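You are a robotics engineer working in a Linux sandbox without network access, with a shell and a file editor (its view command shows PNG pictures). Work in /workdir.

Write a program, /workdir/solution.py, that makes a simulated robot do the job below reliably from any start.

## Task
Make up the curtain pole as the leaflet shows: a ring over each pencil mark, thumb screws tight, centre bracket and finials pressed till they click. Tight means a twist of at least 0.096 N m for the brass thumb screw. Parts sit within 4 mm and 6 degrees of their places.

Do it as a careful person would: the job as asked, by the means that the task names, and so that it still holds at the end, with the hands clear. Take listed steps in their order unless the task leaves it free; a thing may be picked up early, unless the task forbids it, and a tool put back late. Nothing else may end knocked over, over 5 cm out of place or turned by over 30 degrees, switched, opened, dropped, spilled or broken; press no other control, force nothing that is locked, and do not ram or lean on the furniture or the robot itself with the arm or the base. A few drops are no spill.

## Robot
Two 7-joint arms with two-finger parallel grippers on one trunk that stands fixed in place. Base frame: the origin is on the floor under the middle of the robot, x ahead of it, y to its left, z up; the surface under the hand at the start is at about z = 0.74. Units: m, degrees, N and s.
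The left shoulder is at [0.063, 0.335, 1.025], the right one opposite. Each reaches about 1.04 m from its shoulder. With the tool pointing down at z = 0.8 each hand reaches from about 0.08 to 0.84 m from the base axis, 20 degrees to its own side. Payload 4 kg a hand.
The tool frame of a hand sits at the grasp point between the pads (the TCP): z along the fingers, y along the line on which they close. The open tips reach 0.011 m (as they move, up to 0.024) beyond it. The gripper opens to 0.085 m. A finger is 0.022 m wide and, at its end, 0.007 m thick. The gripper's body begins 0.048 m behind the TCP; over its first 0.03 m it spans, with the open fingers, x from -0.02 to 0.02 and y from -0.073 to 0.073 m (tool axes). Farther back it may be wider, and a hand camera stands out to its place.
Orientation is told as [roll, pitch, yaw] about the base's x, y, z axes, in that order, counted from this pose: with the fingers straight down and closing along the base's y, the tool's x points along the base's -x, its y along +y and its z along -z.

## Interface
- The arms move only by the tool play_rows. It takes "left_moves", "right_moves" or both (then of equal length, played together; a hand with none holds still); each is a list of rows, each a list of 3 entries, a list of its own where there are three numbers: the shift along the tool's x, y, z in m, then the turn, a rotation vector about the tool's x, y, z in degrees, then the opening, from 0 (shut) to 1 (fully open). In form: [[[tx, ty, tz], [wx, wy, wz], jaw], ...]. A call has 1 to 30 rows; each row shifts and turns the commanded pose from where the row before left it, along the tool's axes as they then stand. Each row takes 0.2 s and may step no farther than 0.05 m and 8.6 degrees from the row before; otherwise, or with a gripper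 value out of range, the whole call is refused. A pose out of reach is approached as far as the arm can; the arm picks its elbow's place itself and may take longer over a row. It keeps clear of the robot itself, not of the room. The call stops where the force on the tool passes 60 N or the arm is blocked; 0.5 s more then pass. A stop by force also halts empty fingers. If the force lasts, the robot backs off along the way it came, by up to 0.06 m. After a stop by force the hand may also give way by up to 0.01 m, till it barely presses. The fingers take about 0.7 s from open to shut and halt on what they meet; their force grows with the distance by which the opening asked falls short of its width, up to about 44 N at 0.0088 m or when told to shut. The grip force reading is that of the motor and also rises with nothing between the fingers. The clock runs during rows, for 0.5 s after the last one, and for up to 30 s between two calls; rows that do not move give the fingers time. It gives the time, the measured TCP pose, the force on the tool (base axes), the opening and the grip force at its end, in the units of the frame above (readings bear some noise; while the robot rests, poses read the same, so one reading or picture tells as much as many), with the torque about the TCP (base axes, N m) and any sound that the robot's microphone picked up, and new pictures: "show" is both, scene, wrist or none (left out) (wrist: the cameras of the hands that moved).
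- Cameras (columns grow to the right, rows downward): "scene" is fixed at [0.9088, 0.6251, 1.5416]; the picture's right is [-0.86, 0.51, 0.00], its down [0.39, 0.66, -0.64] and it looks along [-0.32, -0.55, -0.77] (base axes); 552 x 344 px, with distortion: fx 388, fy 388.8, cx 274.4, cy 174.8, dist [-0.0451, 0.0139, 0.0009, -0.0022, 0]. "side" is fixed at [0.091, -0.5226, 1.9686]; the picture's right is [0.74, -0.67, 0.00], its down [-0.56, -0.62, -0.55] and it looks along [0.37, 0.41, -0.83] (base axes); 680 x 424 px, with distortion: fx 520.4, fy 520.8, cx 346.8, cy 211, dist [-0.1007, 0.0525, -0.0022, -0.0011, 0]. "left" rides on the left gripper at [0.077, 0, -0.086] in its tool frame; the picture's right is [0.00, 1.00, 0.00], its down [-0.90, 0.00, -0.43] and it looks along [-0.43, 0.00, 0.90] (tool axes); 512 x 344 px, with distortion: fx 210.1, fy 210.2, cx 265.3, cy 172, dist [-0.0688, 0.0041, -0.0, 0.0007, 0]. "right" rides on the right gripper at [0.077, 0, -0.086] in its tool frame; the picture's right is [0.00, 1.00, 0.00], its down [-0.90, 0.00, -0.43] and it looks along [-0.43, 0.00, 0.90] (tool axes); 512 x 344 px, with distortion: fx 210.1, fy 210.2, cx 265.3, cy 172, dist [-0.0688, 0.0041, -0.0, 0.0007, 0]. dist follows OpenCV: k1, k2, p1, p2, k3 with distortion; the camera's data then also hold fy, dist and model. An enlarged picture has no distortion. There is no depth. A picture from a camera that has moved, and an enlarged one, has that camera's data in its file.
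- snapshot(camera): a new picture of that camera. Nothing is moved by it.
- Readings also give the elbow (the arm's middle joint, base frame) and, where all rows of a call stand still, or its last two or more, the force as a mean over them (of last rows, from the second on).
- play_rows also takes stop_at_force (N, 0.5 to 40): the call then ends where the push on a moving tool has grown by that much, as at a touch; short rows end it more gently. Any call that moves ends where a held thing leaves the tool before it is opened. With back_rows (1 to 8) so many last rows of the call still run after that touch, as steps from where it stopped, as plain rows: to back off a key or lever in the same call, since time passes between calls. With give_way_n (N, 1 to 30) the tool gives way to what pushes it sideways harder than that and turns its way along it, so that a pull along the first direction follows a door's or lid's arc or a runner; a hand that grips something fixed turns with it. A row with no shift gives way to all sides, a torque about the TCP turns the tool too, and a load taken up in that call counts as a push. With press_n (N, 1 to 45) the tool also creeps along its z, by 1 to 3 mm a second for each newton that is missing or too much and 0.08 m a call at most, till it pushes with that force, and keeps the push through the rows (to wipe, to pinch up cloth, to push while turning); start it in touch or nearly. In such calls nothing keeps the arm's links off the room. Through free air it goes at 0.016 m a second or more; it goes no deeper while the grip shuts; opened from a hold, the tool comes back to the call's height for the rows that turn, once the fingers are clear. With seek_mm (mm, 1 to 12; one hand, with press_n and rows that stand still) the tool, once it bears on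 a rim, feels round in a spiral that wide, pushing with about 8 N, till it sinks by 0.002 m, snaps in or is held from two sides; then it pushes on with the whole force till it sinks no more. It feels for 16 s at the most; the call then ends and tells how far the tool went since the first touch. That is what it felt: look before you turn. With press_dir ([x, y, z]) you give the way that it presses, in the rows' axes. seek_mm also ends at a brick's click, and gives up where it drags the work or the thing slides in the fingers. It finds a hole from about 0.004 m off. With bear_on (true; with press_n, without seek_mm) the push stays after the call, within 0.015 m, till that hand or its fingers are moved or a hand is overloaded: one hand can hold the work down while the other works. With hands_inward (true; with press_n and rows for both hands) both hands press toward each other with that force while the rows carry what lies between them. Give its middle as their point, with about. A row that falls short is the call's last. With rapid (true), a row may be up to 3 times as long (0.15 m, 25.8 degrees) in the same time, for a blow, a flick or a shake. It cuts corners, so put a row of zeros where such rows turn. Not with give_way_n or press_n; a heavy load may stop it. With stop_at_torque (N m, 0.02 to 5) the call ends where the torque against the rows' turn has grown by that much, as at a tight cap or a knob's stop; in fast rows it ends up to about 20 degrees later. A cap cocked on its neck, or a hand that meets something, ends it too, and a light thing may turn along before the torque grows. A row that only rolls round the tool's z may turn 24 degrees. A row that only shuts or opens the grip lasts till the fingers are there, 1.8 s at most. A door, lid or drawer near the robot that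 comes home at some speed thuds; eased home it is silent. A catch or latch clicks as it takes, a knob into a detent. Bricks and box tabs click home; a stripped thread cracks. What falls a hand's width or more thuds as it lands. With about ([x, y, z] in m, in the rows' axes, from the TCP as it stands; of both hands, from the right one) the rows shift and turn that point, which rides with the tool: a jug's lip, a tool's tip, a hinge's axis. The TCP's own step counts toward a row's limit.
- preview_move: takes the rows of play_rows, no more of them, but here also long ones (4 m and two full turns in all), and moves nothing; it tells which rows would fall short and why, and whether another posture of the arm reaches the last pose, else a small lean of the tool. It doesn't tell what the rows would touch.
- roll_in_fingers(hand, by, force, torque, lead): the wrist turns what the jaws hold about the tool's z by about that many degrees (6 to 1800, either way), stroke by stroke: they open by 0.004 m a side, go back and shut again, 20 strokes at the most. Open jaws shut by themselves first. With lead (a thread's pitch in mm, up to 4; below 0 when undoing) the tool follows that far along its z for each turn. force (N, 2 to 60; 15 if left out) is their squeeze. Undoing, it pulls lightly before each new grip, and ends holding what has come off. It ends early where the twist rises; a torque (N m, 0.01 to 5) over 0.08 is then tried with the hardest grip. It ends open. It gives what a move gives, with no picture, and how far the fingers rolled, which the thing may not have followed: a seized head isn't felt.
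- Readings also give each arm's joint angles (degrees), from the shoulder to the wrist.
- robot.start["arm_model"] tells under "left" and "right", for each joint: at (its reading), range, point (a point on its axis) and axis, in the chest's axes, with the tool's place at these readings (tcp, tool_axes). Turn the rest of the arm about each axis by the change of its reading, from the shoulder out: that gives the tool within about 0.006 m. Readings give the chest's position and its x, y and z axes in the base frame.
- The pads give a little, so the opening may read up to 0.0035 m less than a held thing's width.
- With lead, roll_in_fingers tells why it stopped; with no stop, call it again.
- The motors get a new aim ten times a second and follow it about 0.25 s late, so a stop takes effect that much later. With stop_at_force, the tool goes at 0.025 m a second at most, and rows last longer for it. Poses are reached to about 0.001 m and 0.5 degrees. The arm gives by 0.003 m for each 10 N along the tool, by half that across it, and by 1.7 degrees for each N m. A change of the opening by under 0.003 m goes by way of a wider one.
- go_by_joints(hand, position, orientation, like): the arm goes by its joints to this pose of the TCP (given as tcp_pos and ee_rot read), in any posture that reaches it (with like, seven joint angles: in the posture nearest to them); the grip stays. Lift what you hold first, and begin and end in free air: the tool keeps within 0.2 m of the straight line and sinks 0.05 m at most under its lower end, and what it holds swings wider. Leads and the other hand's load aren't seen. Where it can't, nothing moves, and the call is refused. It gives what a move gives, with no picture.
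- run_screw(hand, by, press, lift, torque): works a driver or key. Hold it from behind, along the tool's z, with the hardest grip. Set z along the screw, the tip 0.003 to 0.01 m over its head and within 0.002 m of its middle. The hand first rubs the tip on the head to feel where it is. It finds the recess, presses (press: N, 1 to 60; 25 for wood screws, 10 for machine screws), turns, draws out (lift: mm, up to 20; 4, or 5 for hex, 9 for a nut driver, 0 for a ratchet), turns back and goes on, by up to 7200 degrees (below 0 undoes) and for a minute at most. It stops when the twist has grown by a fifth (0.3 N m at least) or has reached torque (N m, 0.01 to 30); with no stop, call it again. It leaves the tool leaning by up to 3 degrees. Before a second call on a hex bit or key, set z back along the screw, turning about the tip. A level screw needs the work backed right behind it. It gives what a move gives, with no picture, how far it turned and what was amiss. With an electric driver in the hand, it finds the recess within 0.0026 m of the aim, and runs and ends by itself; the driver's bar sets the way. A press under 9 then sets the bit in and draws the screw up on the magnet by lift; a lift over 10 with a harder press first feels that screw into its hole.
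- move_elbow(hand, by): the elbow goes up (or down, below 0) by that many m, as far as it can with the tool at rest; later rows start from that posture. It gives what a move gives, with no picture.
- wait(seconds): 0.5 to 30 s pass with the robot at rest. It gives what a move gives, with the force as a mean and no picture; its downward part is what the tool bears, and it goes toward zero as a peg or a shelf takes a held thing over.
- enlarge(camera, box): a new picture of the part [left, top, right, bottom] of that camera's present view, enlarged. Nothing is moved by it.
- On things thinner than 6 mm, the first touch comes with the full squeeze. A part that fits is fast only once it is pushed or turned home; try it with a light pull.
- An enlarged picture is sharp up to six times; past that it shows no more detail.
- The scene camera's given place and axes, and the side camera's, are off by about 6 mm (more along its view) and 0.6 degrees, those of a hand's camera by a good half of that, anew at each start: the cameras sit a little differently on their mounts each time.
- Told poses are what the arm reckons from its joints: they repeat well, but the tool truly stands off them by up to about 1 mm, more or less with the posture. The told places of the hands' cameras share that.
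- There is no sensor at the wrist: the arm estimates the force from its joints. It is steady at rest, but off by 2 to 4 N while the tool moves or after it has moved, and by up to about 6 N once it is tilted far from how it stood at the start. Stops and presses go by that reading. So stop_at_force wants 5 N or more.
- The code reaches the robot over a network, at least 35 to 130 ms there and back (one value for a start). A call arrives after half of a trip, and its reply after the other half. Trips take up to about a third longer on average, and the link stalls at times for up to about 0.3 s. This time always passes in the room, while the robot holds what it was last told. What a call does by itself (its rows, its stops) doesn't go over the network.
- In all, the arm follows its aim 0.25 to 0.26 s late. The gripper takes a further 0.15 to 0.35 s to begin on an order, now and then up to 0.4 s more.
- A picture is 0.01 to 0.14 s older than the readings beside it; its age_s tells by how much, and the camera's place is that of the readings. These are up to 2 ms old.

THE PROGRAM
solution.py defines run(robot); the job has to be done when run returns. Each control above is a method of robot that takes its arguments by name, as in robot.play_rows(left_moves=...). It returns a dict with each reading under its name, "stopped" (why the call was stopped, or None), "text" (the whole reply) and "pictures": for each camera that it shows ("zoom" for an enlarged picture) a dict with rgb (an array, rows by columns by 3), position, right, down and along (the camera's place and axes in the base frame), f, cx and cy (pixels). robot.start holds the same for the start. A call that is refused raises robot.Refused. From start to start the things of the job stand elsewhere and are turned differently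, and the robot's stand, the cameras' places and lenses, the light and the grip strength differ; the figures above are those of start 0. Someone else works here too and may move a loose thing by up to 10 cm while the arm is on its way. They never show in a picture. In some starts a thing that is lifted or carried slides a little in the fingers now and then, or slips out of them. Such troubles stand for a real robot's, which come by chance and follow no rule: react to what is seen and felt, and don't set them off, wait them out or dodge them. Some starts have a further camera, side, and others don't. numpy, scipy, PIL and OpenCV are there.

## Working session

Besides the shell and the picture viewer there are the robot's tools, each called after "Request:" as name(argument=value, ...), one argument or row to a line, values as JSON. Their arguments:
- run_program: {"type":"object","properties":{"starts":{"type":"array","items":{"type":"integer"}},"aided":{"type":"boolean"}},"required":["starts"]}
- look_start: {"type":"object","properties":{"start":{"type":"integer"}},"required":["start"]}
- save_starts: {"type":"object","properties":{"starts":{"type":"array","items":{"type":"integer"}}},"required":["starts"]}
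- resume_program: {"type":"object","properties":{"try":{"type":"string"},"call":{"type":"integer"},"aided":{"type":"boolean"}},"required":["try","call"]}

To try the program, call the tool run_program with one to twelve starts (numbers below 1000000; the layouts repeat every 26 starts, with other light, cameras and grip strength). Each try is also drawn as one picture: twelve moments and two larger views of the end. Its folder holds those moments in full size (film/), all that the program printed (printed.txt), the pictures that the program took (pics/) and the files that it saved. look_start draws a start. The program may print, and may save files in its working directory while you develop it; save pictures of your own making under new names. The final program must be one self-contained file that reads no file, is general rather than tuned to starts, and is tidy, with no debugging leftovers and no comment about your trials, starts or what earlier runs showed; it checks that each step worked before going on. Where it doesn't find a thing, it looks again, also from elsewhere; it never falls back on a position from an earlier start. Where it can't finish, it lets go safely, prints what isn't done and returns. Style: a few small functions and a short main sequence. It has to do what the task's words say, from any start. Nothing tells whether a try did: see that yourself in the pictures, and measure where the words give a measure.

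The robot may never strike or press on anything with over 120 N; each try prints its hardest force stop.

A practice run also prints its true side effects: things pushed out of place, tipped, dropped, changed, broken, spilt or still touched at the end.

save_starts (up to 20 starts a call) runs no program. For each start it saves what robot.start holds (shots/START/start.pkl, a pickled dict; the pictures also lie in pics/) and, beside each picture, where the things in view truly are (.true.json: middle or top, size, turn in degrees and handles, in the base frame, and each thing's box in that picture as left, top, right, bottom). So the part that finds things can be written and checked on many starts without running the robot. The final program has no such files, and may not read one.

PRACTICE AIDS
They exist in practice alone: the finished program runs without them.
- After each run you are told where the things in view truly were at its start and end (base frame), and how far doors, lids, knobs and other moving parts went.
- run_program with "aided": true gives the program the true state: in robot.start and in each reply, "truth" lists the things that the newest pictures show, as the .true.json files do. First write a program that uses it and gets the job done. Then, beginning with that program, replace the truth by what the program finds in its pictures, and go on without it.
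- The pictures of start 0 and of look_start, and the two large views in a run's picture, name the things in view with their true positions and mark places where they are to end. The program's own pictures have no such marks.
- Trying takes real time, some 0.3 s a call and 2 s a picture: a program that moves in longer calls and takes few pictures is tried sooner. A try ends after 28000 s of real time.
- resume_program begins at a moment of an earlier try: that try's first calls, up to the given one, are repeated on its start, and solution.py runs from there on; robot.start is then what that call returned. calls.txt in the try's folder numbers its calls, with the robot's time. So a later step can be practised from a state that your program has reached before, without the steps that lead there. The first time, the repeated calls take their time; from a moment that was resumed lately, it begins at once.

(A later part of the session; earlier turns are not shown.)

```bash
cd /workdir/dev; cat d_see.py e_parts.py
```

```text
# ---------------------------------------------------------------- fitting outlines to pictures

DARK, WARM = np.array([2.2, 0, -1.6]), np.array([-1.0, 0, 1.0])   # how log colour changes on leaving a part


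class Picture:
    """An undistorted picture of a hand camera, with the hand's own outline as a blind region."""

    def __init__(self, data, arm):
        self.rgb = data["rgb"].astype(np.float32)
        self.f, self.centre = data["f"], np.array([data["cx"], data["cy"]])
        self.size = np.array(self.rgb.shape[1::-1])
        axes = Rotation.from_matrix(np.column_stack([data["right"], data["down"], data["along"]])).as_matrix()
        self.tool = pose(data["position"], axes) @ inv(CAMERA_AS_TOLD)
        self.arm = arm
        self.blind = np.zeros(self.rgb.shape[:2], np.uint8)
        self.paint(hand_solids(arm.gap), self.tool, 0.001, self.blind)
        self.paint(hand_solids(arm.other.gap), arm.other.pose, 0.003, self.blind)

    @property
    def view(self):
        """Takes base coordinates to the camera's."""
        return inv(self.tool @ self.arm.camera)

    def pixels(self, seen):
        return self.centre + self.f * seen[..., :2] / np.maximum(seen[..., 2:], 0.005)

    def paint(self, solids, T, margin=0.0, onto=None):
        mask = np.zeros_like(self.blind) if onto is None else onto
        for solid in solids:
            seen = apply(self.view @ T, solid)
            if seen[:, 2].max() > 0.01:
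                hull = cv2.convexHull(np.clip(self.pixels(seen), -20000, 20000).astype(np.float32))
                hull = np.round(hull * 8).astype(np.int32)
                cv2.fillConvexPoly(mask, hull, 1, shift=3)
                grow = int(2 * margin * self.f / max(seen[:, 2].mean(), 0.05))
                if grow:
                    cv2.polylines(mask, [hull], True, 1, grow, shift=3)
        return mask

    def surround(self, thing):
        """Note what else may hide a thing, and where something as dark as it is lies behind it."""
        others = [t for t in self.arm.cell.things if t is not thing]
        self.screens, self.murk = boxes_of(others), np.zeros_like(self.blind)
        for other in others:
            self.paint(other.kind.dark, other.pose, onto=self.murk)

    def hidden(self, points):
        """Which points (base frame) lie behind other things."""
        frames, halves = self.screens
        eye = inv(self.view)[:3, 3]
        rays = (points - eye - 0.001 * unit(points - eye)) @ np.swapaxes(frames[:, :3, :3], 1, 2) + 1e-12
        start = (frames[:, :3, :3] @ eye + frames[:, :3, 3])[:, None]
        enter, leave = np.sort([(s * halves[:, None] - start) / rays for s in (-1, 1)], axis=0)
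        return (np.maximum(enter.max(2), 0) < np.minimum(leave.min(2), 1)).any(0)

    def inside(self, uv, border=2):
        return ((uv > border) & (uv < self.size - 1 - border)).all(-1)

    def under(self, mask, uv):
        u, v = np.moveaxis(np.clip(np.round(uv), 0, self.size - 1).astype(int), -1, 0)
        return mask[v, u] > 0

    def colours(self, uv, image=None):
        uv = uv.astype(np.float32)
        return cv2.remap(self.rgb if image is None else image, uv[..., 0], uv[..., 1], cv2.INTER_LINEAR,
                         borderMode=cv2.BORDER_REPLICATE)


def hull_outline(picture, solid, M, spacing):
    """Points of a solid on its outline in the picture, and the outward normals there; M takes it to the camera."""
    uv = picture.pixels(apply(M, solid))
    ring = cv2.convexHull(uv.astype(np.float32), returnPoints=False)[:, 0]
    ring = np.append(ring, ring[0])
    steps = np.diff(uv[ring], axis=0)
    run = np.r_[0, np.cumsum(np.linalg.norm(steps, axis=1))]
    at = np.arange(spacing / 2, run[-1], max(spacing, run[-1] / 1500))
    edge = np.searchsorted(run, at) - 1
    share = ((at - run[edge]) / np.diff(run)[edge])[:, None]
    return (1 - share) * solid[ring[edge]] + share * solid[ring[edge + 1]], unit(steps[edge, ::-1] * (1, -1))


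def outline(picture, layers, T, spacing=4.0):
    """The visible outline of a model at T: model points, their normals in the picture, and colour cues."""
    M = picture.view @ T
    found = [(np.zeros((0, 3)), np.zeros((0, 2)), np.zeros((0, 3)))]
    for cue, solids, hiders in layers:
        mask = picture.paint(solids + hiders, T) | picture.blind | picture.murk * (cue is DARK)
        for solid in solids:
            if apply(M, solid)[:, 2].min() < 0.02:
                continue
            points, normals = hull_outline(picture, solid, M, spacing)
            uv = picture.pixels(apply(M, points))
            keep = picture.inside(uv, 4) & ~picture.under(mask, uv + 2.5 * normals)
            keep &= ~picture.under(picture.blind, uv - 2 * normals)
            found.append((points[keep], normals[keep], np.tile(cue, (keep.sum(), 1))))
    return [np.vstack(column) for column in zip(*found)]


def find_edges(picture, uv, normals, cues, reach):
    """Offset along each normal of the best edge within reach (pixels), and whether it is a clear one."""
    steps = np.arange(-np.ceil(reach) - 4, np.ceil(reach) + 4.1, 0.5)
    line = uv[:, None] + steps[None, :, None] * normals[:, None]
    sideways = normals[:, None, ::-1] * (1, -1)
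    profile = sum(picture.colours(line + k * sideways) for k in (-1.2, 0, 1.2)) / 3
    level = np.einsum("nsc,nc->ns", np.log(profile + 10), cues)
    rise = ndimage.gaussian_filter1d(level, 1.0, axis=1)
    rise = rise[:, 11:-5] - rise[:, 5:-11]
    best = 8 + (np.minimum(rise, 0.5 + 0.2 * rise) * np.exp(-0.5 * (steps[8:-8] / reach) ** 2)).argmax(1)
    rows = np.arange(len(uv))[:, None]
    window = profile[rows, best[:, None] + np.arange(-6, 7)]
    within, beyond = window[:, :3].mean(1), window[:, -3:].mean(1)
    change = beyond - within
    share = np.einsum("nsc,nc->ns", window[:, 2:-2] - within[:, None], change)
    share = np.clip(share / (np.sum(change ** 2, axis=1, keepdims=True) + 1e-6), 0, 1)
    offset = steps[best] + 2.25 - 0.5 * share.sum(1)
    return offset, rise[rows[:, 0], best - 8] > 0.12


def match(picture, layers, T, reach):
    """Pairs of model points and the edge points seen for them within reach (metres), and how many were sought."""
    points, normals, cues = outline(picture, layers, T)
    shown = ~picture.hidden(apply(T, points))
    points, normals, cues = points[shown], normals[shown], cues[shown]
    if not len(points):
        return points, normals, np.zeros((0, 2)), 0
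    seen = apply(picture.view @ T, points)
    uv = picture.pixels(seen)
    offset, clear = find_edges(picture, uv, normals, cues, max(2.0, reach * picture.f / np.median(seen[:, 2])))
    return points[clear], normals[clear], (uv + offset[:, None] * normals)[clear], len(points)


def misfits(picture, M, points, normals, edges):
    """Distances of the edges from the outline, in metres at the thing."""
    seen = apply(M, points)
    return np.sum((picture.pixels(seen) - edges) * normals, axis=1) * seen[:, 2] / picture.f


def solve(residuals, x, spread, noise):
    """Robust Gauss-Newton steps on x, which is held to zero as firmly as its spread says."""
    for _ in range(4):
        r = residuals(x)
        J = np.column_stack([(residuals(x + 1e-5 * e) - r) / 1e-5 for e in np.eye(len(x))])
        w = 0.1 / (noise * (1 + (r / noise) ** 2)) ** 2
        x = x - np.linalg.solve(J.T * w @ J + np.diag(spread ** -2.0), J.T * w @ r + x / spread ** 2)
    return x


def narrowing(reach):
    return [r for r in (0.02, 0.012, 0.007, 0.004, 0.002) if r <= reach] + [0.001, 0.001]


def in_si(spread):
    return np.maximum(np.r_[np.array(spread[:3]) / 1000, np.radians(spread[3:])], 1e-7)


def fit(pictures, thing, spread, reach, frame=None):
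    """Move a thing's model until its outline lies on the edges. The spread (3 x mm, 3 x degrees) says how free it is
    in the given frame. Gives the pose, the share of the outline that agrees, and the outline's number of points."""
    frame = thing.pose if frame is None else frame
    local = inv(frame) @ thing.pose
    for picture in pictures:
        picture.surround(thing)
    views = [p.view @ frame for p in pictures]
    grain = min(np.linalg.norm(apply(V @ local, thing.kind.middle)) / p.f for p, V in zip(pictures, views))
    x = np.zeros(6)

    def residuals(x):
        T = twist(x) @ local
        return np.concatenate([misfits(p, V @ T, *m[:3]) for p, V, m in zip(pictures, views, pairs)])

    for reach in narrowing(reach):
        pairs = [match(p, thing.kind.layers, frame @ twist(x) @ local, reach) for p in pictures]
        x = solve(residuals, x, in_si(spread), max(0.4 * reach, 0.7 * grain))
    sought = sum(m[3] for m in pairs)
    return frame @ twist(x) @ local, np.sum(np.abs(residuals(x)) < max(0.0006, 1.2 * grain)) / max(sought, 1), sought


def calibrate(cell, pictures):
    """Fit the batten and the mounts of both hand cameras together."""
    batten, arms = cell.batten, list(cell.arms.values())
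    start = batten.pose
    for picture in pictures:
        picture.surround(batten)
    spread = np.r_[in_si((10, 10, 0.5, 0.05, 0.05, 3)), np.tile(in_si((3, 3, 4, 0.4, 0.4, 0.4)), 2)]
    x = np.zeros(18)

    def residuals(x):
        batten.pose = start @ twist(x[:6])
        for arm, change in zip(arms, x[6:].reshape(2, 6)):
            arm.camera = CAMERA_AS_TOLD @ twist(change)
        return np.concatenate([misfits(p, p.view @ batten.pose, *m[:3]) for p, m in zip(pictures, pairs)] + [[]])

    pairs = []
    for reach in [0.012] + narrowing(0.012):
        residuals(x)
        pairs = [match(p, BATTEN.layers, batten.pose, reach) for p in pictures]
        x = solve(residuals, x, spread, max(0.4 * reach, 0.0005))
    return np.sum(np.abs(residuals(x)) < 0.001) / max(sum(m[3] for m in pairs), 1)
# ---------------------------------------------------------------- the parts
# Frames: brackets, rings and poles have y along the pole; screws and finials stand on their origin, z up;
# the batten has its origin on the table under its middle and x away from the robot. Sizes are in mm.

TABLE = 0.74
PLATE_TOP, POLE_AXIS, BLOCK_TOP = 0.024, 0.090, 0.106
MARKS = (0.064, 0.108, 0.152)
RING_RADIUS, RING_WIRE, POLE_RADIUS = 0.0187, 0.0024, 0.008


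class Kind:
    """What a sort of thing looks like (layers of cue, solids, solids that only hide) and the room it takes."""

    def __init__(self, name, layers, room):
        self.name, self.layers = name, layers
        self.room = np.array(room, float) / 1000
        self.solids = [solid for _, solids, _ in layers for solid in solids]
        self.body = self.solids + [solid for _, _, hiders in layers for solid in hiders]
        self.dark = [solid for cue, solids, _ in layers for solid in solids if cue is DARK]
        self.balls = np.vstack([self._fill(*b) for b in self.room])
        self.corners = np.vstack([box(*b) for b in room])
        self.middle = (self.corners.min(0) + self.corners.max(0)) / 2

    @staticmethod
    def _fill(centre, size):
        radius = min(size.min() / 2, 0.008)
        spans = [np.linspace(radius - s / 2, s / 2 - radius, int(np.ceil(s / radius / 2))) for s in size]
        return [np.r_[centre + p, radius] for p in itertools.product(*spans)]


def hoop(pieces=20):
    a = np.linspace(0, 2 * np.pi, pieces + 1)
    beads = [ball(1000 * RING_RADIUS * np.array([np.sin(t), 0, np.cos(t)]), 1000 * RING_WIRE, 60) for t in a]
    return [np.vstack(pair) for pair in zip(beads, beads[1:])]


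ENDS = (1, -1)
PLATES = [box((0, 0, 23), (48, 52, 2))] + [box((0, 212 * e, 23), (52, 76, 2)) for e in ENDS]
SHOES = [box((0, 193 * e, 28), (45, 42, 8)) for e in ENDS]
LINES = [box((0, 1000 * y * e, 22), (68, 2, 0.2)) for y in MARKS for e in ENDS]
BATTEN = Kind("batten", [(DARK, PLATES + LINES, SHOES), (WARM, [box((0, 0, 11), (75, 500, 22), 1.5)], PLATES + SHOES)],
              [((0, 0, 12), (75, 500, 24)), ((0, 0, 30), (10, 20, 12)),
               ((0, 193, 28), (45, 42, 8)), ((0, -193, 28), (45, 42, 8))])
CENTRE = Kind("centre bracket",
              [(DARK, [box((0, 0, 67.7), (25, 72, 28.6), 3.2), box((0, 0, 35), (14, 14, 60), 0.7),
                       box((0, 0, 9), (25.4, 36, 18), 1)], []),
               (DARK, [lathe((0, 20 * e, 82), Z, (0, 3.1)) for e in ENDS], [])],
              [((0, 0, 67.7), (25, 72, 28.6)), ((0, 0, 35), (14, 14, 40)), ((0, 0, 9), (26, 36, 18))])
END = Kind("end bracket",
           [(DARK, [lathe((0, 0, 66), Y, (-6.9, 13.1), (-6.3, 13.7), (6.3, 13.7), (6.9, 13.1)),
                    box((0, 0, 30), (13.7, 13.7, 56), 0.5),
                    np.vstack([box((0, 0, 2), (30, 24, 4)), box((0, 0, 2), (24, 30, 4))])], [])],
           [((0, 0, 66), (27, 14, 27)), ((0, 0, 30), (14, 14, 52)), ((0, 0, 2), (30, 30, 4))])
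POLE = Kind("half pole",
            [(DARK, [lathe((0, 0, 0), Y, (0, 6.8), (1.2, 7.9), (200.5, 7.9), (201.5, 7))],
              [lathe((0, 0, 0), Y, (190, 4.7), (216, 4.7))])],
            [((0, 101, 0), (15, 202, 7)), ((0, 101, 0), (7, 202, 15)), ((0, 209, 0), (8, 14, 8))])
SCREW = Kind("thumb screw",
             [(WARM, [lathe((0, 0, 0), Z, (10, 9.9), (21.5, 9.9), (22, 9.4)), lathe((0, 0, 0), Z, (0, 2.9), (11, 2.9))], [])],
             [((0, 0, 16), (19, 19, 12)), ((0, 0, 5), (6, 6, 10))])
FINIAL = Kind("finial",
              [(WARM, [ball((0, 0, 33.5), 16.1), lathe((0, 0, 0), Z, (0, 11), (1, 12), (11.5, 12), (15.5, 8))], [])],
              [((0, 0, 33.5), (30, 30, 32)), ((0, 0, 9), (23, 23, 18))])
RING = Kind("ring", [(WARM, hoop(), [])],
            [((0, 0, 19), (28, 5, 5)), ((0, 0, -22), (28, 5, 11)), ((18, 0, 0), (7, 5, 36)), ((-18, 0, 0), (7, 5, 36))])
RACK = Kind("ring rack", [(WARM, [box((0, 0, 3), (60.5, 211, 6)), box((0, 0, 19), (32, 210, 26))], [])],
            [((0, 0, 3), (60, 210, 6)), ((0, 0, 19), (32, 210, 26))])
CRADLE = Kind("pole cradle", [(WARM, [box((0, 0, 3), (88, 132, 6))] + [box((0, 58 * e, 12), (88, 16, 24)) for e in ENDS], [])],
              [((0, 0, 3), (88, 132, 6))] + [((0, 58 * e, 12), (88, 16, 24)) for e in ENDS])
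BLOCK = Kind("screw block", [(WARM, [box((0, 0, 9), (40, 100, 18))], [])], [((0, 0, 9), (40, 100, 18))])
WORK = Kind("curtain pole", [(DARK, [], [])], [((0, 0, 72), (28, 72, 100)), ((0, 0, 78), (44, 420, 52))])


def resting(kind, *orientations):
    """Poses of a kind's middle, over a point of the table, when it rests in these orientations."""
    points = np.vstack(kind.solids) - kind.middle
    return [shift(z=-apply(R, points)[:, 2].min()) @ R for R in orientations]


UPRIGHT = np.eye(4)
IN_CRADLE, IN_RACK, RACK_PITCH = 0.024, 0.041, 0.034
for _kind in (BATTEN, RACK, CRADLE, BLOCK):
    _kind.rests = resting(_kind, UPRIGHT)
CENTRE.rests = resting(CENTRE, UPRIGHT, turn(Y, 90), turn(X, 180))
END.rests = resting(END, UPRIGHT, turn(Y, 91), turn(X, 96.1))
SCREW.rests = resting(SCREW, UPRIGHT, turn(Y, 90), turn(X, 180))
FINIAL.rests = resting(FINIAL, UPRIGHT, turn(Y, 83))
POLE.rests = resting(POLE, UPRIGHT)
RING.rests = resting(RING, turn(X, 90))


def yaws(kind, rest, step):
    """The different ways in which a kind, resting so, can be turned on the table."""
    upright = abs(rest[2, 2]) > 0.99
    if upright and kind in (SCREW, FINIAL):
        return [0]
    return np.arange(0, 180 if upright and kind is not POLE else 360, step)


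def slots_of(holder):
    """Where rings stand in the rack, or half poles lie in the cradle."""
    if holder.kind is RACK:
        return [holder.pose @ shift(0, RACK_PITCH * (k - 2.5), IN_RACK) for k in range(6)]
    return [holder.pose @ shift(0.026 * side, -0.101, IN_CRADLE) for side in ENDS]


class Thing:
    """A thing on the table, in a hand, or seated on the batten; `local` is its pose in that carrier's frame,
    `place` the pose on the batten for which it is meant."""

    def __init__(self, kind, T):
        self.kind, self.carrier, self.local, self.place = kind, None, T, None
        self.rivals, self.missing, self.fast = [], False, False

    @property
    def middle(self):
        return apply(self.pose, self.kind.middle)

    @property
    def pose(self):
        return self.local if self.carrier is None else self.carrier.pose @ self.local

    @pose.setter
    def pose(self, T):
        self.local = T if self.carrier is None else inv(self.carrier.pose) @ T

    def ride(self, carrier):
        T = self.pose
        self.carrier = carrier
        self.pose = T


def boxes_of(things, more=()):
    """The room these things take: for each box, the pose that takes base coordinates to its own, and its half size."""
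    boxes = [(t.pose @ pose(centre), size) for t in things for centre, size in t.kind.room] + list(more)
    return np.reshape([inv(T) for T, _ in boxes], (-1, 4, 4)), np.reshape([size for _, size in boxes], (-1, 3)) / 2
```

```bash
cd /workdir/dev; cat f_arm.py g_find.py
```

```text
# ---------------------------------------------------------------- the room and the arms

CAMERA_AS_TOLD = shift(0.0766, 0, -0.0859) @ turn(Y, -25.5) @ turn(Z, 90)
FULL_GAP = 0.085


class Trouble(Exception):
    """A step did not work out."""


def expect(condition, complaint):
    if not condition:
        raise Trouble(complaint)


def moved_balls(T, balls):
    """Balls carried by each of the poses T."""
    T = np.reshape(T, (-1, 4, 4))
    centres = np.einsum("nij,mj->nmi", T[:, :3, :3], balls[:, :3]) + T[:, None, :3, 3]
    return np.c_[centres.reshape(-1, 3), np.tile(balls[:, 3], len(T))]


def link_balls(side, joints):
    elbow, wrist, _ = forward(side, np.atleast_2d(joints))
    points = [SHOULDERS[side] + s * (elbow - SHOULDERS[side]) for s in np.linspace(0.4, 1, 5)]
    points = np.vstack(points + [elbow + s * (wrist - elbow) for s in np.linspace(0.2, 1, 5)])
    return np.c_[points, np.full(len(points), 0.058)]


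def crowding(gaps):
    """A cost for passing this close to things; infinite where something would be touched."""
    return np.inf if gaps.min() < 0.0008 else np.sum((np.clip(0.01 - gaps, 0, None) / 0.005) ** 2)


class Cell:
    """The robot and all that is known of the table."""

    def __init__(self, robot):
        self.robot, self.reply = robot, dict(robot.start)
        self.arms = {side: Arm(self, side) for side in OUTWARD}
        self.things, self.batten = [], None
        self.front, self.right, self.left = 0.45, -0.54, 0.44
        self.table, self.clicked = None, False

    def call(self, control, **arguments):
        reply = getattr(self.robot, control)(**arguments)
        self.reply.update(reply)
        self.clicked |= any(sound in reply.get("heard", "") for sound in ("snap", "click"))
        return reply

    def loose(self, kind):
        return [t for t in self.things if t.kind is kind and t.carrier is None]

    def seated(self, kind=None):
        return [t for t in self.things if t.carrier is self.batten and kind in (None, t.kind)]

    def on_table(self, x, y):
        return cv2.pointPolygonTest(self.table, (float(x), float(y)), False) >= 0

    def keep_out(self):
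        """The table, the space past its ends, and the space behind the work, where the leaflet stands."""
        boxes = [(shift(self.front + 0.48, 0, TABLE - 0.1), (1, 3, 0.2)),
                 (shift(0.5, self.left + 0.58, 1), (3, 1, 3)), (shift(0.5, self.right - 0.58, 0.3), (3, 1, 1))]
        if self.batten is None:
            return boxes + [(shift(1, 0, TABLE), (1.1, 3, 0.24)), (shift(1.35, 0, 1), (1, 3, 1))]
        places = apply(inv(self.batten.pose), [t.pose[:3, 3] for t in self.things if t.carrier is None])
        rear = places[np.abs(places[:, 1]) < 0.38, 0].max() + 0.07
        return boxes + [(self.batten.pose @ shift(rear) @ turn(Y, 15) @ shift(0.15, 0, 0.18), (0.3, 0.7, 0.4))]

    def obstacles(self, ignore=(), more=()):
        things = [t for t in self.things if t not in ignore and not isinstance(t.carrier, Arm)]
        return boxes_of(things, self.keep_out() + list(more))


def gaps_to(obstacles, balls):
    """The least distance from the balls to each box."""
    frames, halves = obstacles
    gaps = np.full(len(frames), 1.0)
    low, high = balls[:, :3].min(0), balls[:, :3].max(0)
    middle = np.abs(frames[:, :3, :3] @ ((low + high) / 2) + frames[:, :3, 3]) - halves
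    near = (middle < np.abs(frames[:, :3, :3]) @ ((high - low) / 2) + 0.08).all(1)
    out = np.abs(balls[:, :3] @ np.swapaxes(frames[near, :3, :3], 1, 2) + frames[near, None, :3, 3]) - halves[near, None]
    distance = np.linalg.norm(np.maximum(out, 0), axis=2) + np.minimum(out.max(2), 0) - balls[:, 3]
    gaps[near] = distance.min(1)
    return gaps


def along_path(poses, step=0.015):
    path = [poses[0]]
    for A, B in zip(poses, poses[1:]):
        distance, degrees = apart(A, B)
        count = int(max(distance / step, degrees / 10)) + 1
        path += [between(A, B, (k + 1) / count) for k in range(count)]


def over(T):
    """A pose above T and above all that stands on the table."""
    return shift(-0.02, 0, max(0.01, 0.99 - T[2, 3])) @ T


class Arm:
    def __init__(self, cell, side):
        self.cell, self.side, self.out = cell, side, OUTWARD[side]
        self.camera = CAMERA_AS_TOLD
        self.aim, self.opening, self.grip, self.lane = self.pose, FULL_GAP, None, []

    def read(self, name):
        return np.array(self.cell.reply[f"{self.side}_{name}"])

    @property
    def pose(self):
        return pose(self.read("tcp_pos"), Rotation.from_euler("xyz", self.read("ee_rot"), degrees=True).as_matrix() @ TOOL_DOWN)

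    @property
    def gap(self):
        return float(self.read("finger_gap"))

    @property
    def other(self):
        return self.cell.arms["right" if self.side == "left" else "left"]

    @property
    def load(self):
        return next((t for t in self.cell.things if t.carrier is self), None)

    @property
    def rest(self):
        return shift(0.6, 0.38 * self.out, 1.04) @ leaning(0, 22)

    def balls(self):
        balls = hand_balls(self.gap)
        return np.vstack([balls, moved_balls(self.load.local, self.load.kind.balls)]) if self.load else balls

    # planning

    def strains(self, poses):
        """Postures for the first pose, and how hard it is to go on from each through the other poses."""
        joints, strain = map(np.array, zip(*[postures(self.side, T) for T in poses]))
        wrist_roll = np.abs(np.diff(joints[..., 4], axis=0)).max(0, initial=0)
        return joints[0], strain.max(0) + np.minimum(wrist_roll / 90, 1.5) ** 2

    def cost(self, poses, openings, obstacles):
        """How hard it is for the hand to pass through these poses in straight lines, with an opening for each leg."""
        joints, strain = self.strains(poses)
        for k in np.argsort(strain):
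            if np.isfinite(strain[k]) and gaps_to(obstacles, link_balls(self.side, joints[k])).min() > 0.005:
                balls = [moved_balls(along_path(poses[n:n + 2]), hand_balls(gap)) for n, gap in enumerate(openings)]
                return strain[k] + crowding(gaps_to(obstacles, np.vstack(balls)))
        return np.inf

    def body(self, joints, balls):
        return np.vstack([link_balls(self.side, joints), moved_balls(forward(self.side, joints)[2], balls)])

    def swing_test(self, obstacles):
        """A test of the straight way between two sets of joint angles: the arm must stay 2 cm from everything,
        or at least as far as it is at the ends."""
        own, others = self.balls(), self.other.body(self.other.read("joint angles"), self.other.balls()[::3])

        def gaps(joints):
            balls = self.body(joints, own)
            big = balls[balls[:, 3] > 0.0075]
            return np.append(gaps_to(obstacles, balls), (cdist(big[:, :3], others[:, :3]) - big[:, 3:] - others[:, 3]).min())

        def clear(start, end):
            least = np.minimum(0.02, np.minimum(gaps(start), gaps(end)) - 0.002)
            way = np.linspace(start, end, int(np.abs(end - start).max() / 3) + 3)
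            return all((gaps(joints) > least).all() for joints in (way[len(way) // 2], way[1::5], way))

        return clear

    def posture_near(self, T, joints):
        choices, strain = postures(self.side, T)
        return choices[np.argmin(strain + np.abs(choices - joints).max(1) / 10)] if np.isfinite(strain.min()) else joints

    def detours(self, start, end):
        """Joint angles halfway between two sets, with the hand lifted, and more and more scattered."""
        scatter = np.random.default_rng(len(self.cell.things) + int(self.cell.reply["time_s"])).normal(size=(150, 7))
        vias = (start + end) / 2 + np.linspace(0, 1, 150)[:, None] * (scatter * (20, 15, 20, 20, 25, 25, 25) - (0, 25, 0, 0, 0, 0, 0))
        tips = forward(self.side, vias)[2][:, :3, 3]
        allowed = ((vias > JOINT_LOW + 12) & (vias < JOINT_HIGH - 12)).all(1) & (vias[:, 1] > 5)
        return vias[allowed & (tips[:, 0] > 0.4) & (tips[:, 2] > 0.95) & (tips[:, 2] < 1.25)]

    def route(self, poses):
        """Joint angles along a clear way to the first of these poses."""
        obstacles = self.cell.obstacles()
        clear, now = self.swing_test(obstacles), self.read("joint angles")
        joints, strain = self.strains(poses)
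        ends = [joints[k] for k in np.argsort(strain + np.abs(joints - now).max(1) / 100)
                if np.isfinite(strain[k]) and gaps_to(obstacles, link_balls(self.side, joints[k])).min() > 0.005]
        up = self.posture_near(over(self.pose), now)
        up = up if clear(now, up) else now
        for end in ends[:4]:
            down = self.posture_near(over(poses[0]), end)
            down = down if clear(down, end) else end
            detours = ([up, via, down] for via in self.detours(up, down))
            for stops in itertools.chain(([], [down], [up], [up, down]), detours):
                chain = [now] + stops + [end]
                if all(clear(a, b) for a, b in zip(chain, chain[1:])):
                    return chain
        return None

    def legs(self, start, end):
        """The straight way between two sets of joint angles, in legs on which the tool keeps near its line."""
        way = np.linspace(start, end, 21)
        track = forward(self.side, way)[2][:, :3, 3]
        if (np.linalg.norm(track - np.linspace(track[0], track[-1], 21), axis=1).max() < 0.12
                and track[:, 2].min() > track[[0, -1], 2].min() - 0.03 and np.abs(end - start).max() < 150):
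            return [end] * int(np.abs(end - start).max() > 0)
        return self.legs(start, way[10]) + self.legs(way[10], end)

    # moving

    def swing(self, T, joints):
        """Go by the joints; False if the robot will not."""
        orientation = Rotation.from_matrix(T[:3, :3] @ TOOL_DOWN).as_euler("xyz", degrees=True)
        try:
            stopped = self.cell.call("go_by_joints", hand=self.side, position=T[:3, 3].tolist(),
                                     orientation=orientation.tolist(), like=joints.tolist())["stopped"]
        except self.cell.robot.Refused:
            return False
        self.aim = self.pose if stopped else T
        if stopped:
            raise Trouble(stopped)
        return True

    def travel(self, *poses):
        """Go through free air to the first pose, in a posture that suits the others too."""
        self.lane = []
        for _ in range(4):
            chain = self.route(poses)
            if chain:
                legs = [joints for a, b in zip(chain, chain[1:]) for joints in self.legs(a, b)]
                if all(self.swing(forward(self.side, q)[2], q) for q in legs[:-1]) and self.swing(poses[0], chain[-1]):
                    return
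            self.move(over(self.pose), between(over(self.pose), over(poses[0]), 0.5))
            self.aim = self.pose
        raise Trouble(f"the {self.side} arm has no clear way")

    def park(self):
        if apart(self.pose, self.rest)[0] > 0.02:
            self.travel(self.rest)

    def rows(self, poses, speed, spin):
        """Rows that take the aim through these poses; each makes up for the rounding of the one before."""
        rows = []
        for goal in poses:
            start = self.aim
            distance, degrees = apart(start, goal)
            count = int(max(distance / speed, degrees / spin) / 0.2) + 1
            for k in range(count):
                step = inv(self.aim) @ between(start, goal, (k + 1) / count)
                offset, rotation = step[:3, 3].round(4), rotvec(step).round(1)
                rows.append([offset.tolist(), rotation.tolist(), self.opening / FULL_GAP])
                self.aim = self.aim @ twist(np.r_[offset, np.radians(rotation)])
        return rows

    def still(self, count=1):
        return [[[0, 0, 0], [0, 0, 0], self.opening / FULL_GAP]] * count

    def play(self, rows, **options):
        return self.cell.call("play_rows", **{f"{self.side}_moves": rows}, **options)["stopped"]

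    def move(self, *poses, speed=0.12, spin=40, **options):
        """Straight lines through these poses; gives the reason if the move was stopped."""
        rows = self.rows(poses, speed, spin)
        for first in range(0, len(rows), 30):
            stopped = self.play(rows[first:first + 30], **options)
            if stopped:
                self.aim = self.pose
                return stopped
        return None

    def go(self, *poses, **options):
        """A move through free air."""
        stopped = self.move(*poses, **options)
        distance, degrees = apart(self.pose, self.aim)
        if distance > 0.0018 or degrees > 0.9:
            self.aim = self.pose
        if stopped or distance > 0.015:
            raise Trouble(stopped or f"the {self.side} hand fell short")

    def settle(self, T):
        """Go to T and trim the aim until the measured pose agrees."""
        if apart(self.pose, T)[0] > 0.002:
            self.go(T, speed=0.06)
        for _ in range(2):
            distance, degrees = apart(self.pose, T)
            if distance > 0.0008 or degrees > 0.7:
                self.move(between(self.aim, self.aim @ inv(self.pose) @ T, 0.6))

    def open_to(self, opening):
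        self.opening = float(np.clip(opening, 0, FULL_GAP))
        self.play(self.still())

    def press(self, direction, newtons, **options):
        """Creep along a direction (batten axes) until the push is this hard."""
        along = (inv(self.pose) @ self.cell.batten.pose)[:3, :3] @ direction
        self.play(self.still(8), press_n=newtons, press_dir=along.tolist(), **options)
        self.aim = self.pose

    # looking

    def picture(self, frame):
        reply = self.cell.call("enlarge", camera=self.side, box=[int(v) for v in frame])
        return Picture(reply["pictures"]["zoom"], self)

    def look(self, points, margin=0.01):
        """An enlarged picture that takes in these points (base frame)."""
        lens = self.cell.robot.start["pictures"][self.side]
        size = np.array(lens["rgb"].shape[1::-1])
        seen = apply(inv(self.pose @ self.camera), np.atleast_2d(points))
        seen[:, 2] = np.maximum(seen[:, 2], 0.03)
        ray = np.clip(np.vstack([(seen[:, :2] + m) / seen[:, 2:] for m in (-margin, margin)]), -1.5, 1.5)
        uv = (lens["cx"], lens["cy"]) + lens["f"] * ray * (1 + lens["dist"][0] * np.sum(ray ** 2, 1, keepdims=True))
        uv = np.clip(uv, 0, size)
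        span = size * max(1 / 6, (np.ptp(uv, axis=0) / size).max())
        corner = np.clip((uv.min(0) + uv.max(0) - span) / 2, 0, size - span)
        return self.picture(np.r_[corner, corner + span])


def viewpoint(target, heading, lean, distance):
    """The tool pose that puts the target in the middle of the hand camera's picture."""
    camera = pose(R=(leaning(heading, lean) @ CAMERA_AS_TOLD)[:3, :3])
    return pose(target) @ camera @ shift(z=-distance) @ inv(CAMERA_AS_TOLD)


# ---------------------------------------------------------------- finding things

ON_TABLE = (8, 8, 0.3, 0.1, 0.1, 8)
IN_HAND = (1.5, 0.5, 1.5, 0.7, 1.5, 0.7)
SLID = (6, 0.5, 6, 1.5, 12, 1.5)
NEARBY = [shift(x=0.005 * e) for e in ENDS] + [shift(y=0.008 * k * e) for k in (1, 2, 3) for e in ENDS]


def upright_at(T):
    return pose(T[:3, 3])


def accept(thing, T, agreement, count, least=0.5):
    """Where the pictures agree with a thing's model, its pose is brought up to date."""
    agrees = agreement > least and count > 20
    if agrees:
        thing.pose = T
    return agrees


def refit(pictures, thing, spread, reach, frame=None):
    return accept(thing, *fit(pictures, thing, spread, reach, frame))


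def see_standing(arm, thing, reach):
    spread = (5, 5, 1, 2, 2, 5) if thing.kind is RING else ON_TABLE
    picture = arm.look(apply(thing.pose, thing.kind.corners), 0.003 + reach)
    return refit([picture], thing, spread, reach, pose(thing.middle))


def see_seam(picture, ring):
    """Turn a ring's model about its axis by the dark seam that crosses its wire at the top, opposite the eyelet."""
    a = np.radians(np.arange(-35, 35.1, 0.5))
    out = np.c_[np.sin(a), 0 * a, np.cos(a)]
    eye = apply(inv(picture.view @ ring.pose), (0, 0, 0))
    side = unit(out * (out @ eye - RING_RADIUS)[:, None] + Y * eye[1])
    across = np.cross(side, np.cross(Y, out))
    skin = np.stack([RING_RADIUS * out + RING_WIRE * unit(side + k * across) for k in np.linspace(-0.5, 0.5, 5)])
    uv = picture.pixels(apply(picture.view @ ring.pose, skin))
    level = np.log(picture.colours(uv)[..., :2].sum(2) + 10)
    dip = np.median((ndimage.grey_closing(level, (1, 9)) - level) * ~picture.under(picture.blind, uv), axis=0)
    log('    seam', np.degrees(a[dip.argmax()]), round(float(dip.max()), 2))
    if dip.max() > 0.18:
        ring.pose = ring.pose @ turn(Y, np.degrees(a[dip.argmax()]))


def see_load(arm):
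    """Look at the thing in the fingers, allowing that it may have slid or swung about the line on which they close."""
    thing, frame = arm.load, arm.pose @ shift(z=0.012)
    near = box((0, 30, 0), (16, 60, 16)) if thing.kind is POLE else thing.kind.corners
    picture = arm.look(apply(thing.pose, near), 0.009)
    firm, slid = fit([picture], thing, IN_HAND, 0.004, frame), fit([picture], thing, SLID, 0.012, frame)
    seen = accept(thing, *(slid if slid[1] > firm[1] + 0.08 else firm))
    if seen and thing.kind is RING:
        see_seam(picture, thing)
    return seen


def fits_from(pictures, thing, spread, frame, offsets):
    """Fits that begin at the believed pose and at these offsets from it (in the frame); the best comes first."""
    believed, fits = thing.pose, []
    for offset in [UPRIGHT] + offsets:
        if not fits or fits[0][1] < 0.96:
            thing.pose = frame @ offset @ inv(frame) @ believed
            fits.append(fit(pictures, thing, spread, 0.004, frame @ offset))
    thing.pose = believed
    return sorted(fits, key=lambda f: -f[1] * min(f[2] / (0.7 * fits[0][2] + 1), 1) - 0.04 * (f is fits[0]))


def check_batten(arm, y):
    """Look at the batten around this place along it. Its long edges agree anywhere, so the best fit must stand out."""
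    batten = arm.cell.batten
    picture = arm.look(apply(batten.pose, box((0, 1000 * np.clip(y, -0.17, 0.17), 22), (75, 160, 0))), 0.007)
    fits = fits_from([picture], batten, (3, 3, 0.3, 0.03, 0.03, 0.6), batten.pose @ shift(y=y), NEARBY)
    least = np.clip(fits[len(fits) // 2][1] + 0.2, 0.45, 0.7)
    expect(accept(batten, *fits[0], least), "the batten is not where it was")


def batten_pictures(arm):
    """Close pictures of the batten from several sides."""
    cell, pictures = arm.cell, []
    middle = cell.batten.pose @ shift(0, 0.06 * arm.out, PLATE_TOP)
    for heading, lean, distance in ((0, 30, 0.22), (-50, 50, 0.24), (0, 65, 0.26), (45, 50, 0.24)):
        try:
            arm.travel(viewpoint(middle[:3, 3], yaw_of(middle) + heading * arm.out, lean, distance))
        except Trouble:
            continue
        pictures.append(arm.look(apply(middle, box((0, 0, 0), (60, 230, 0)))))
    return pictures
```

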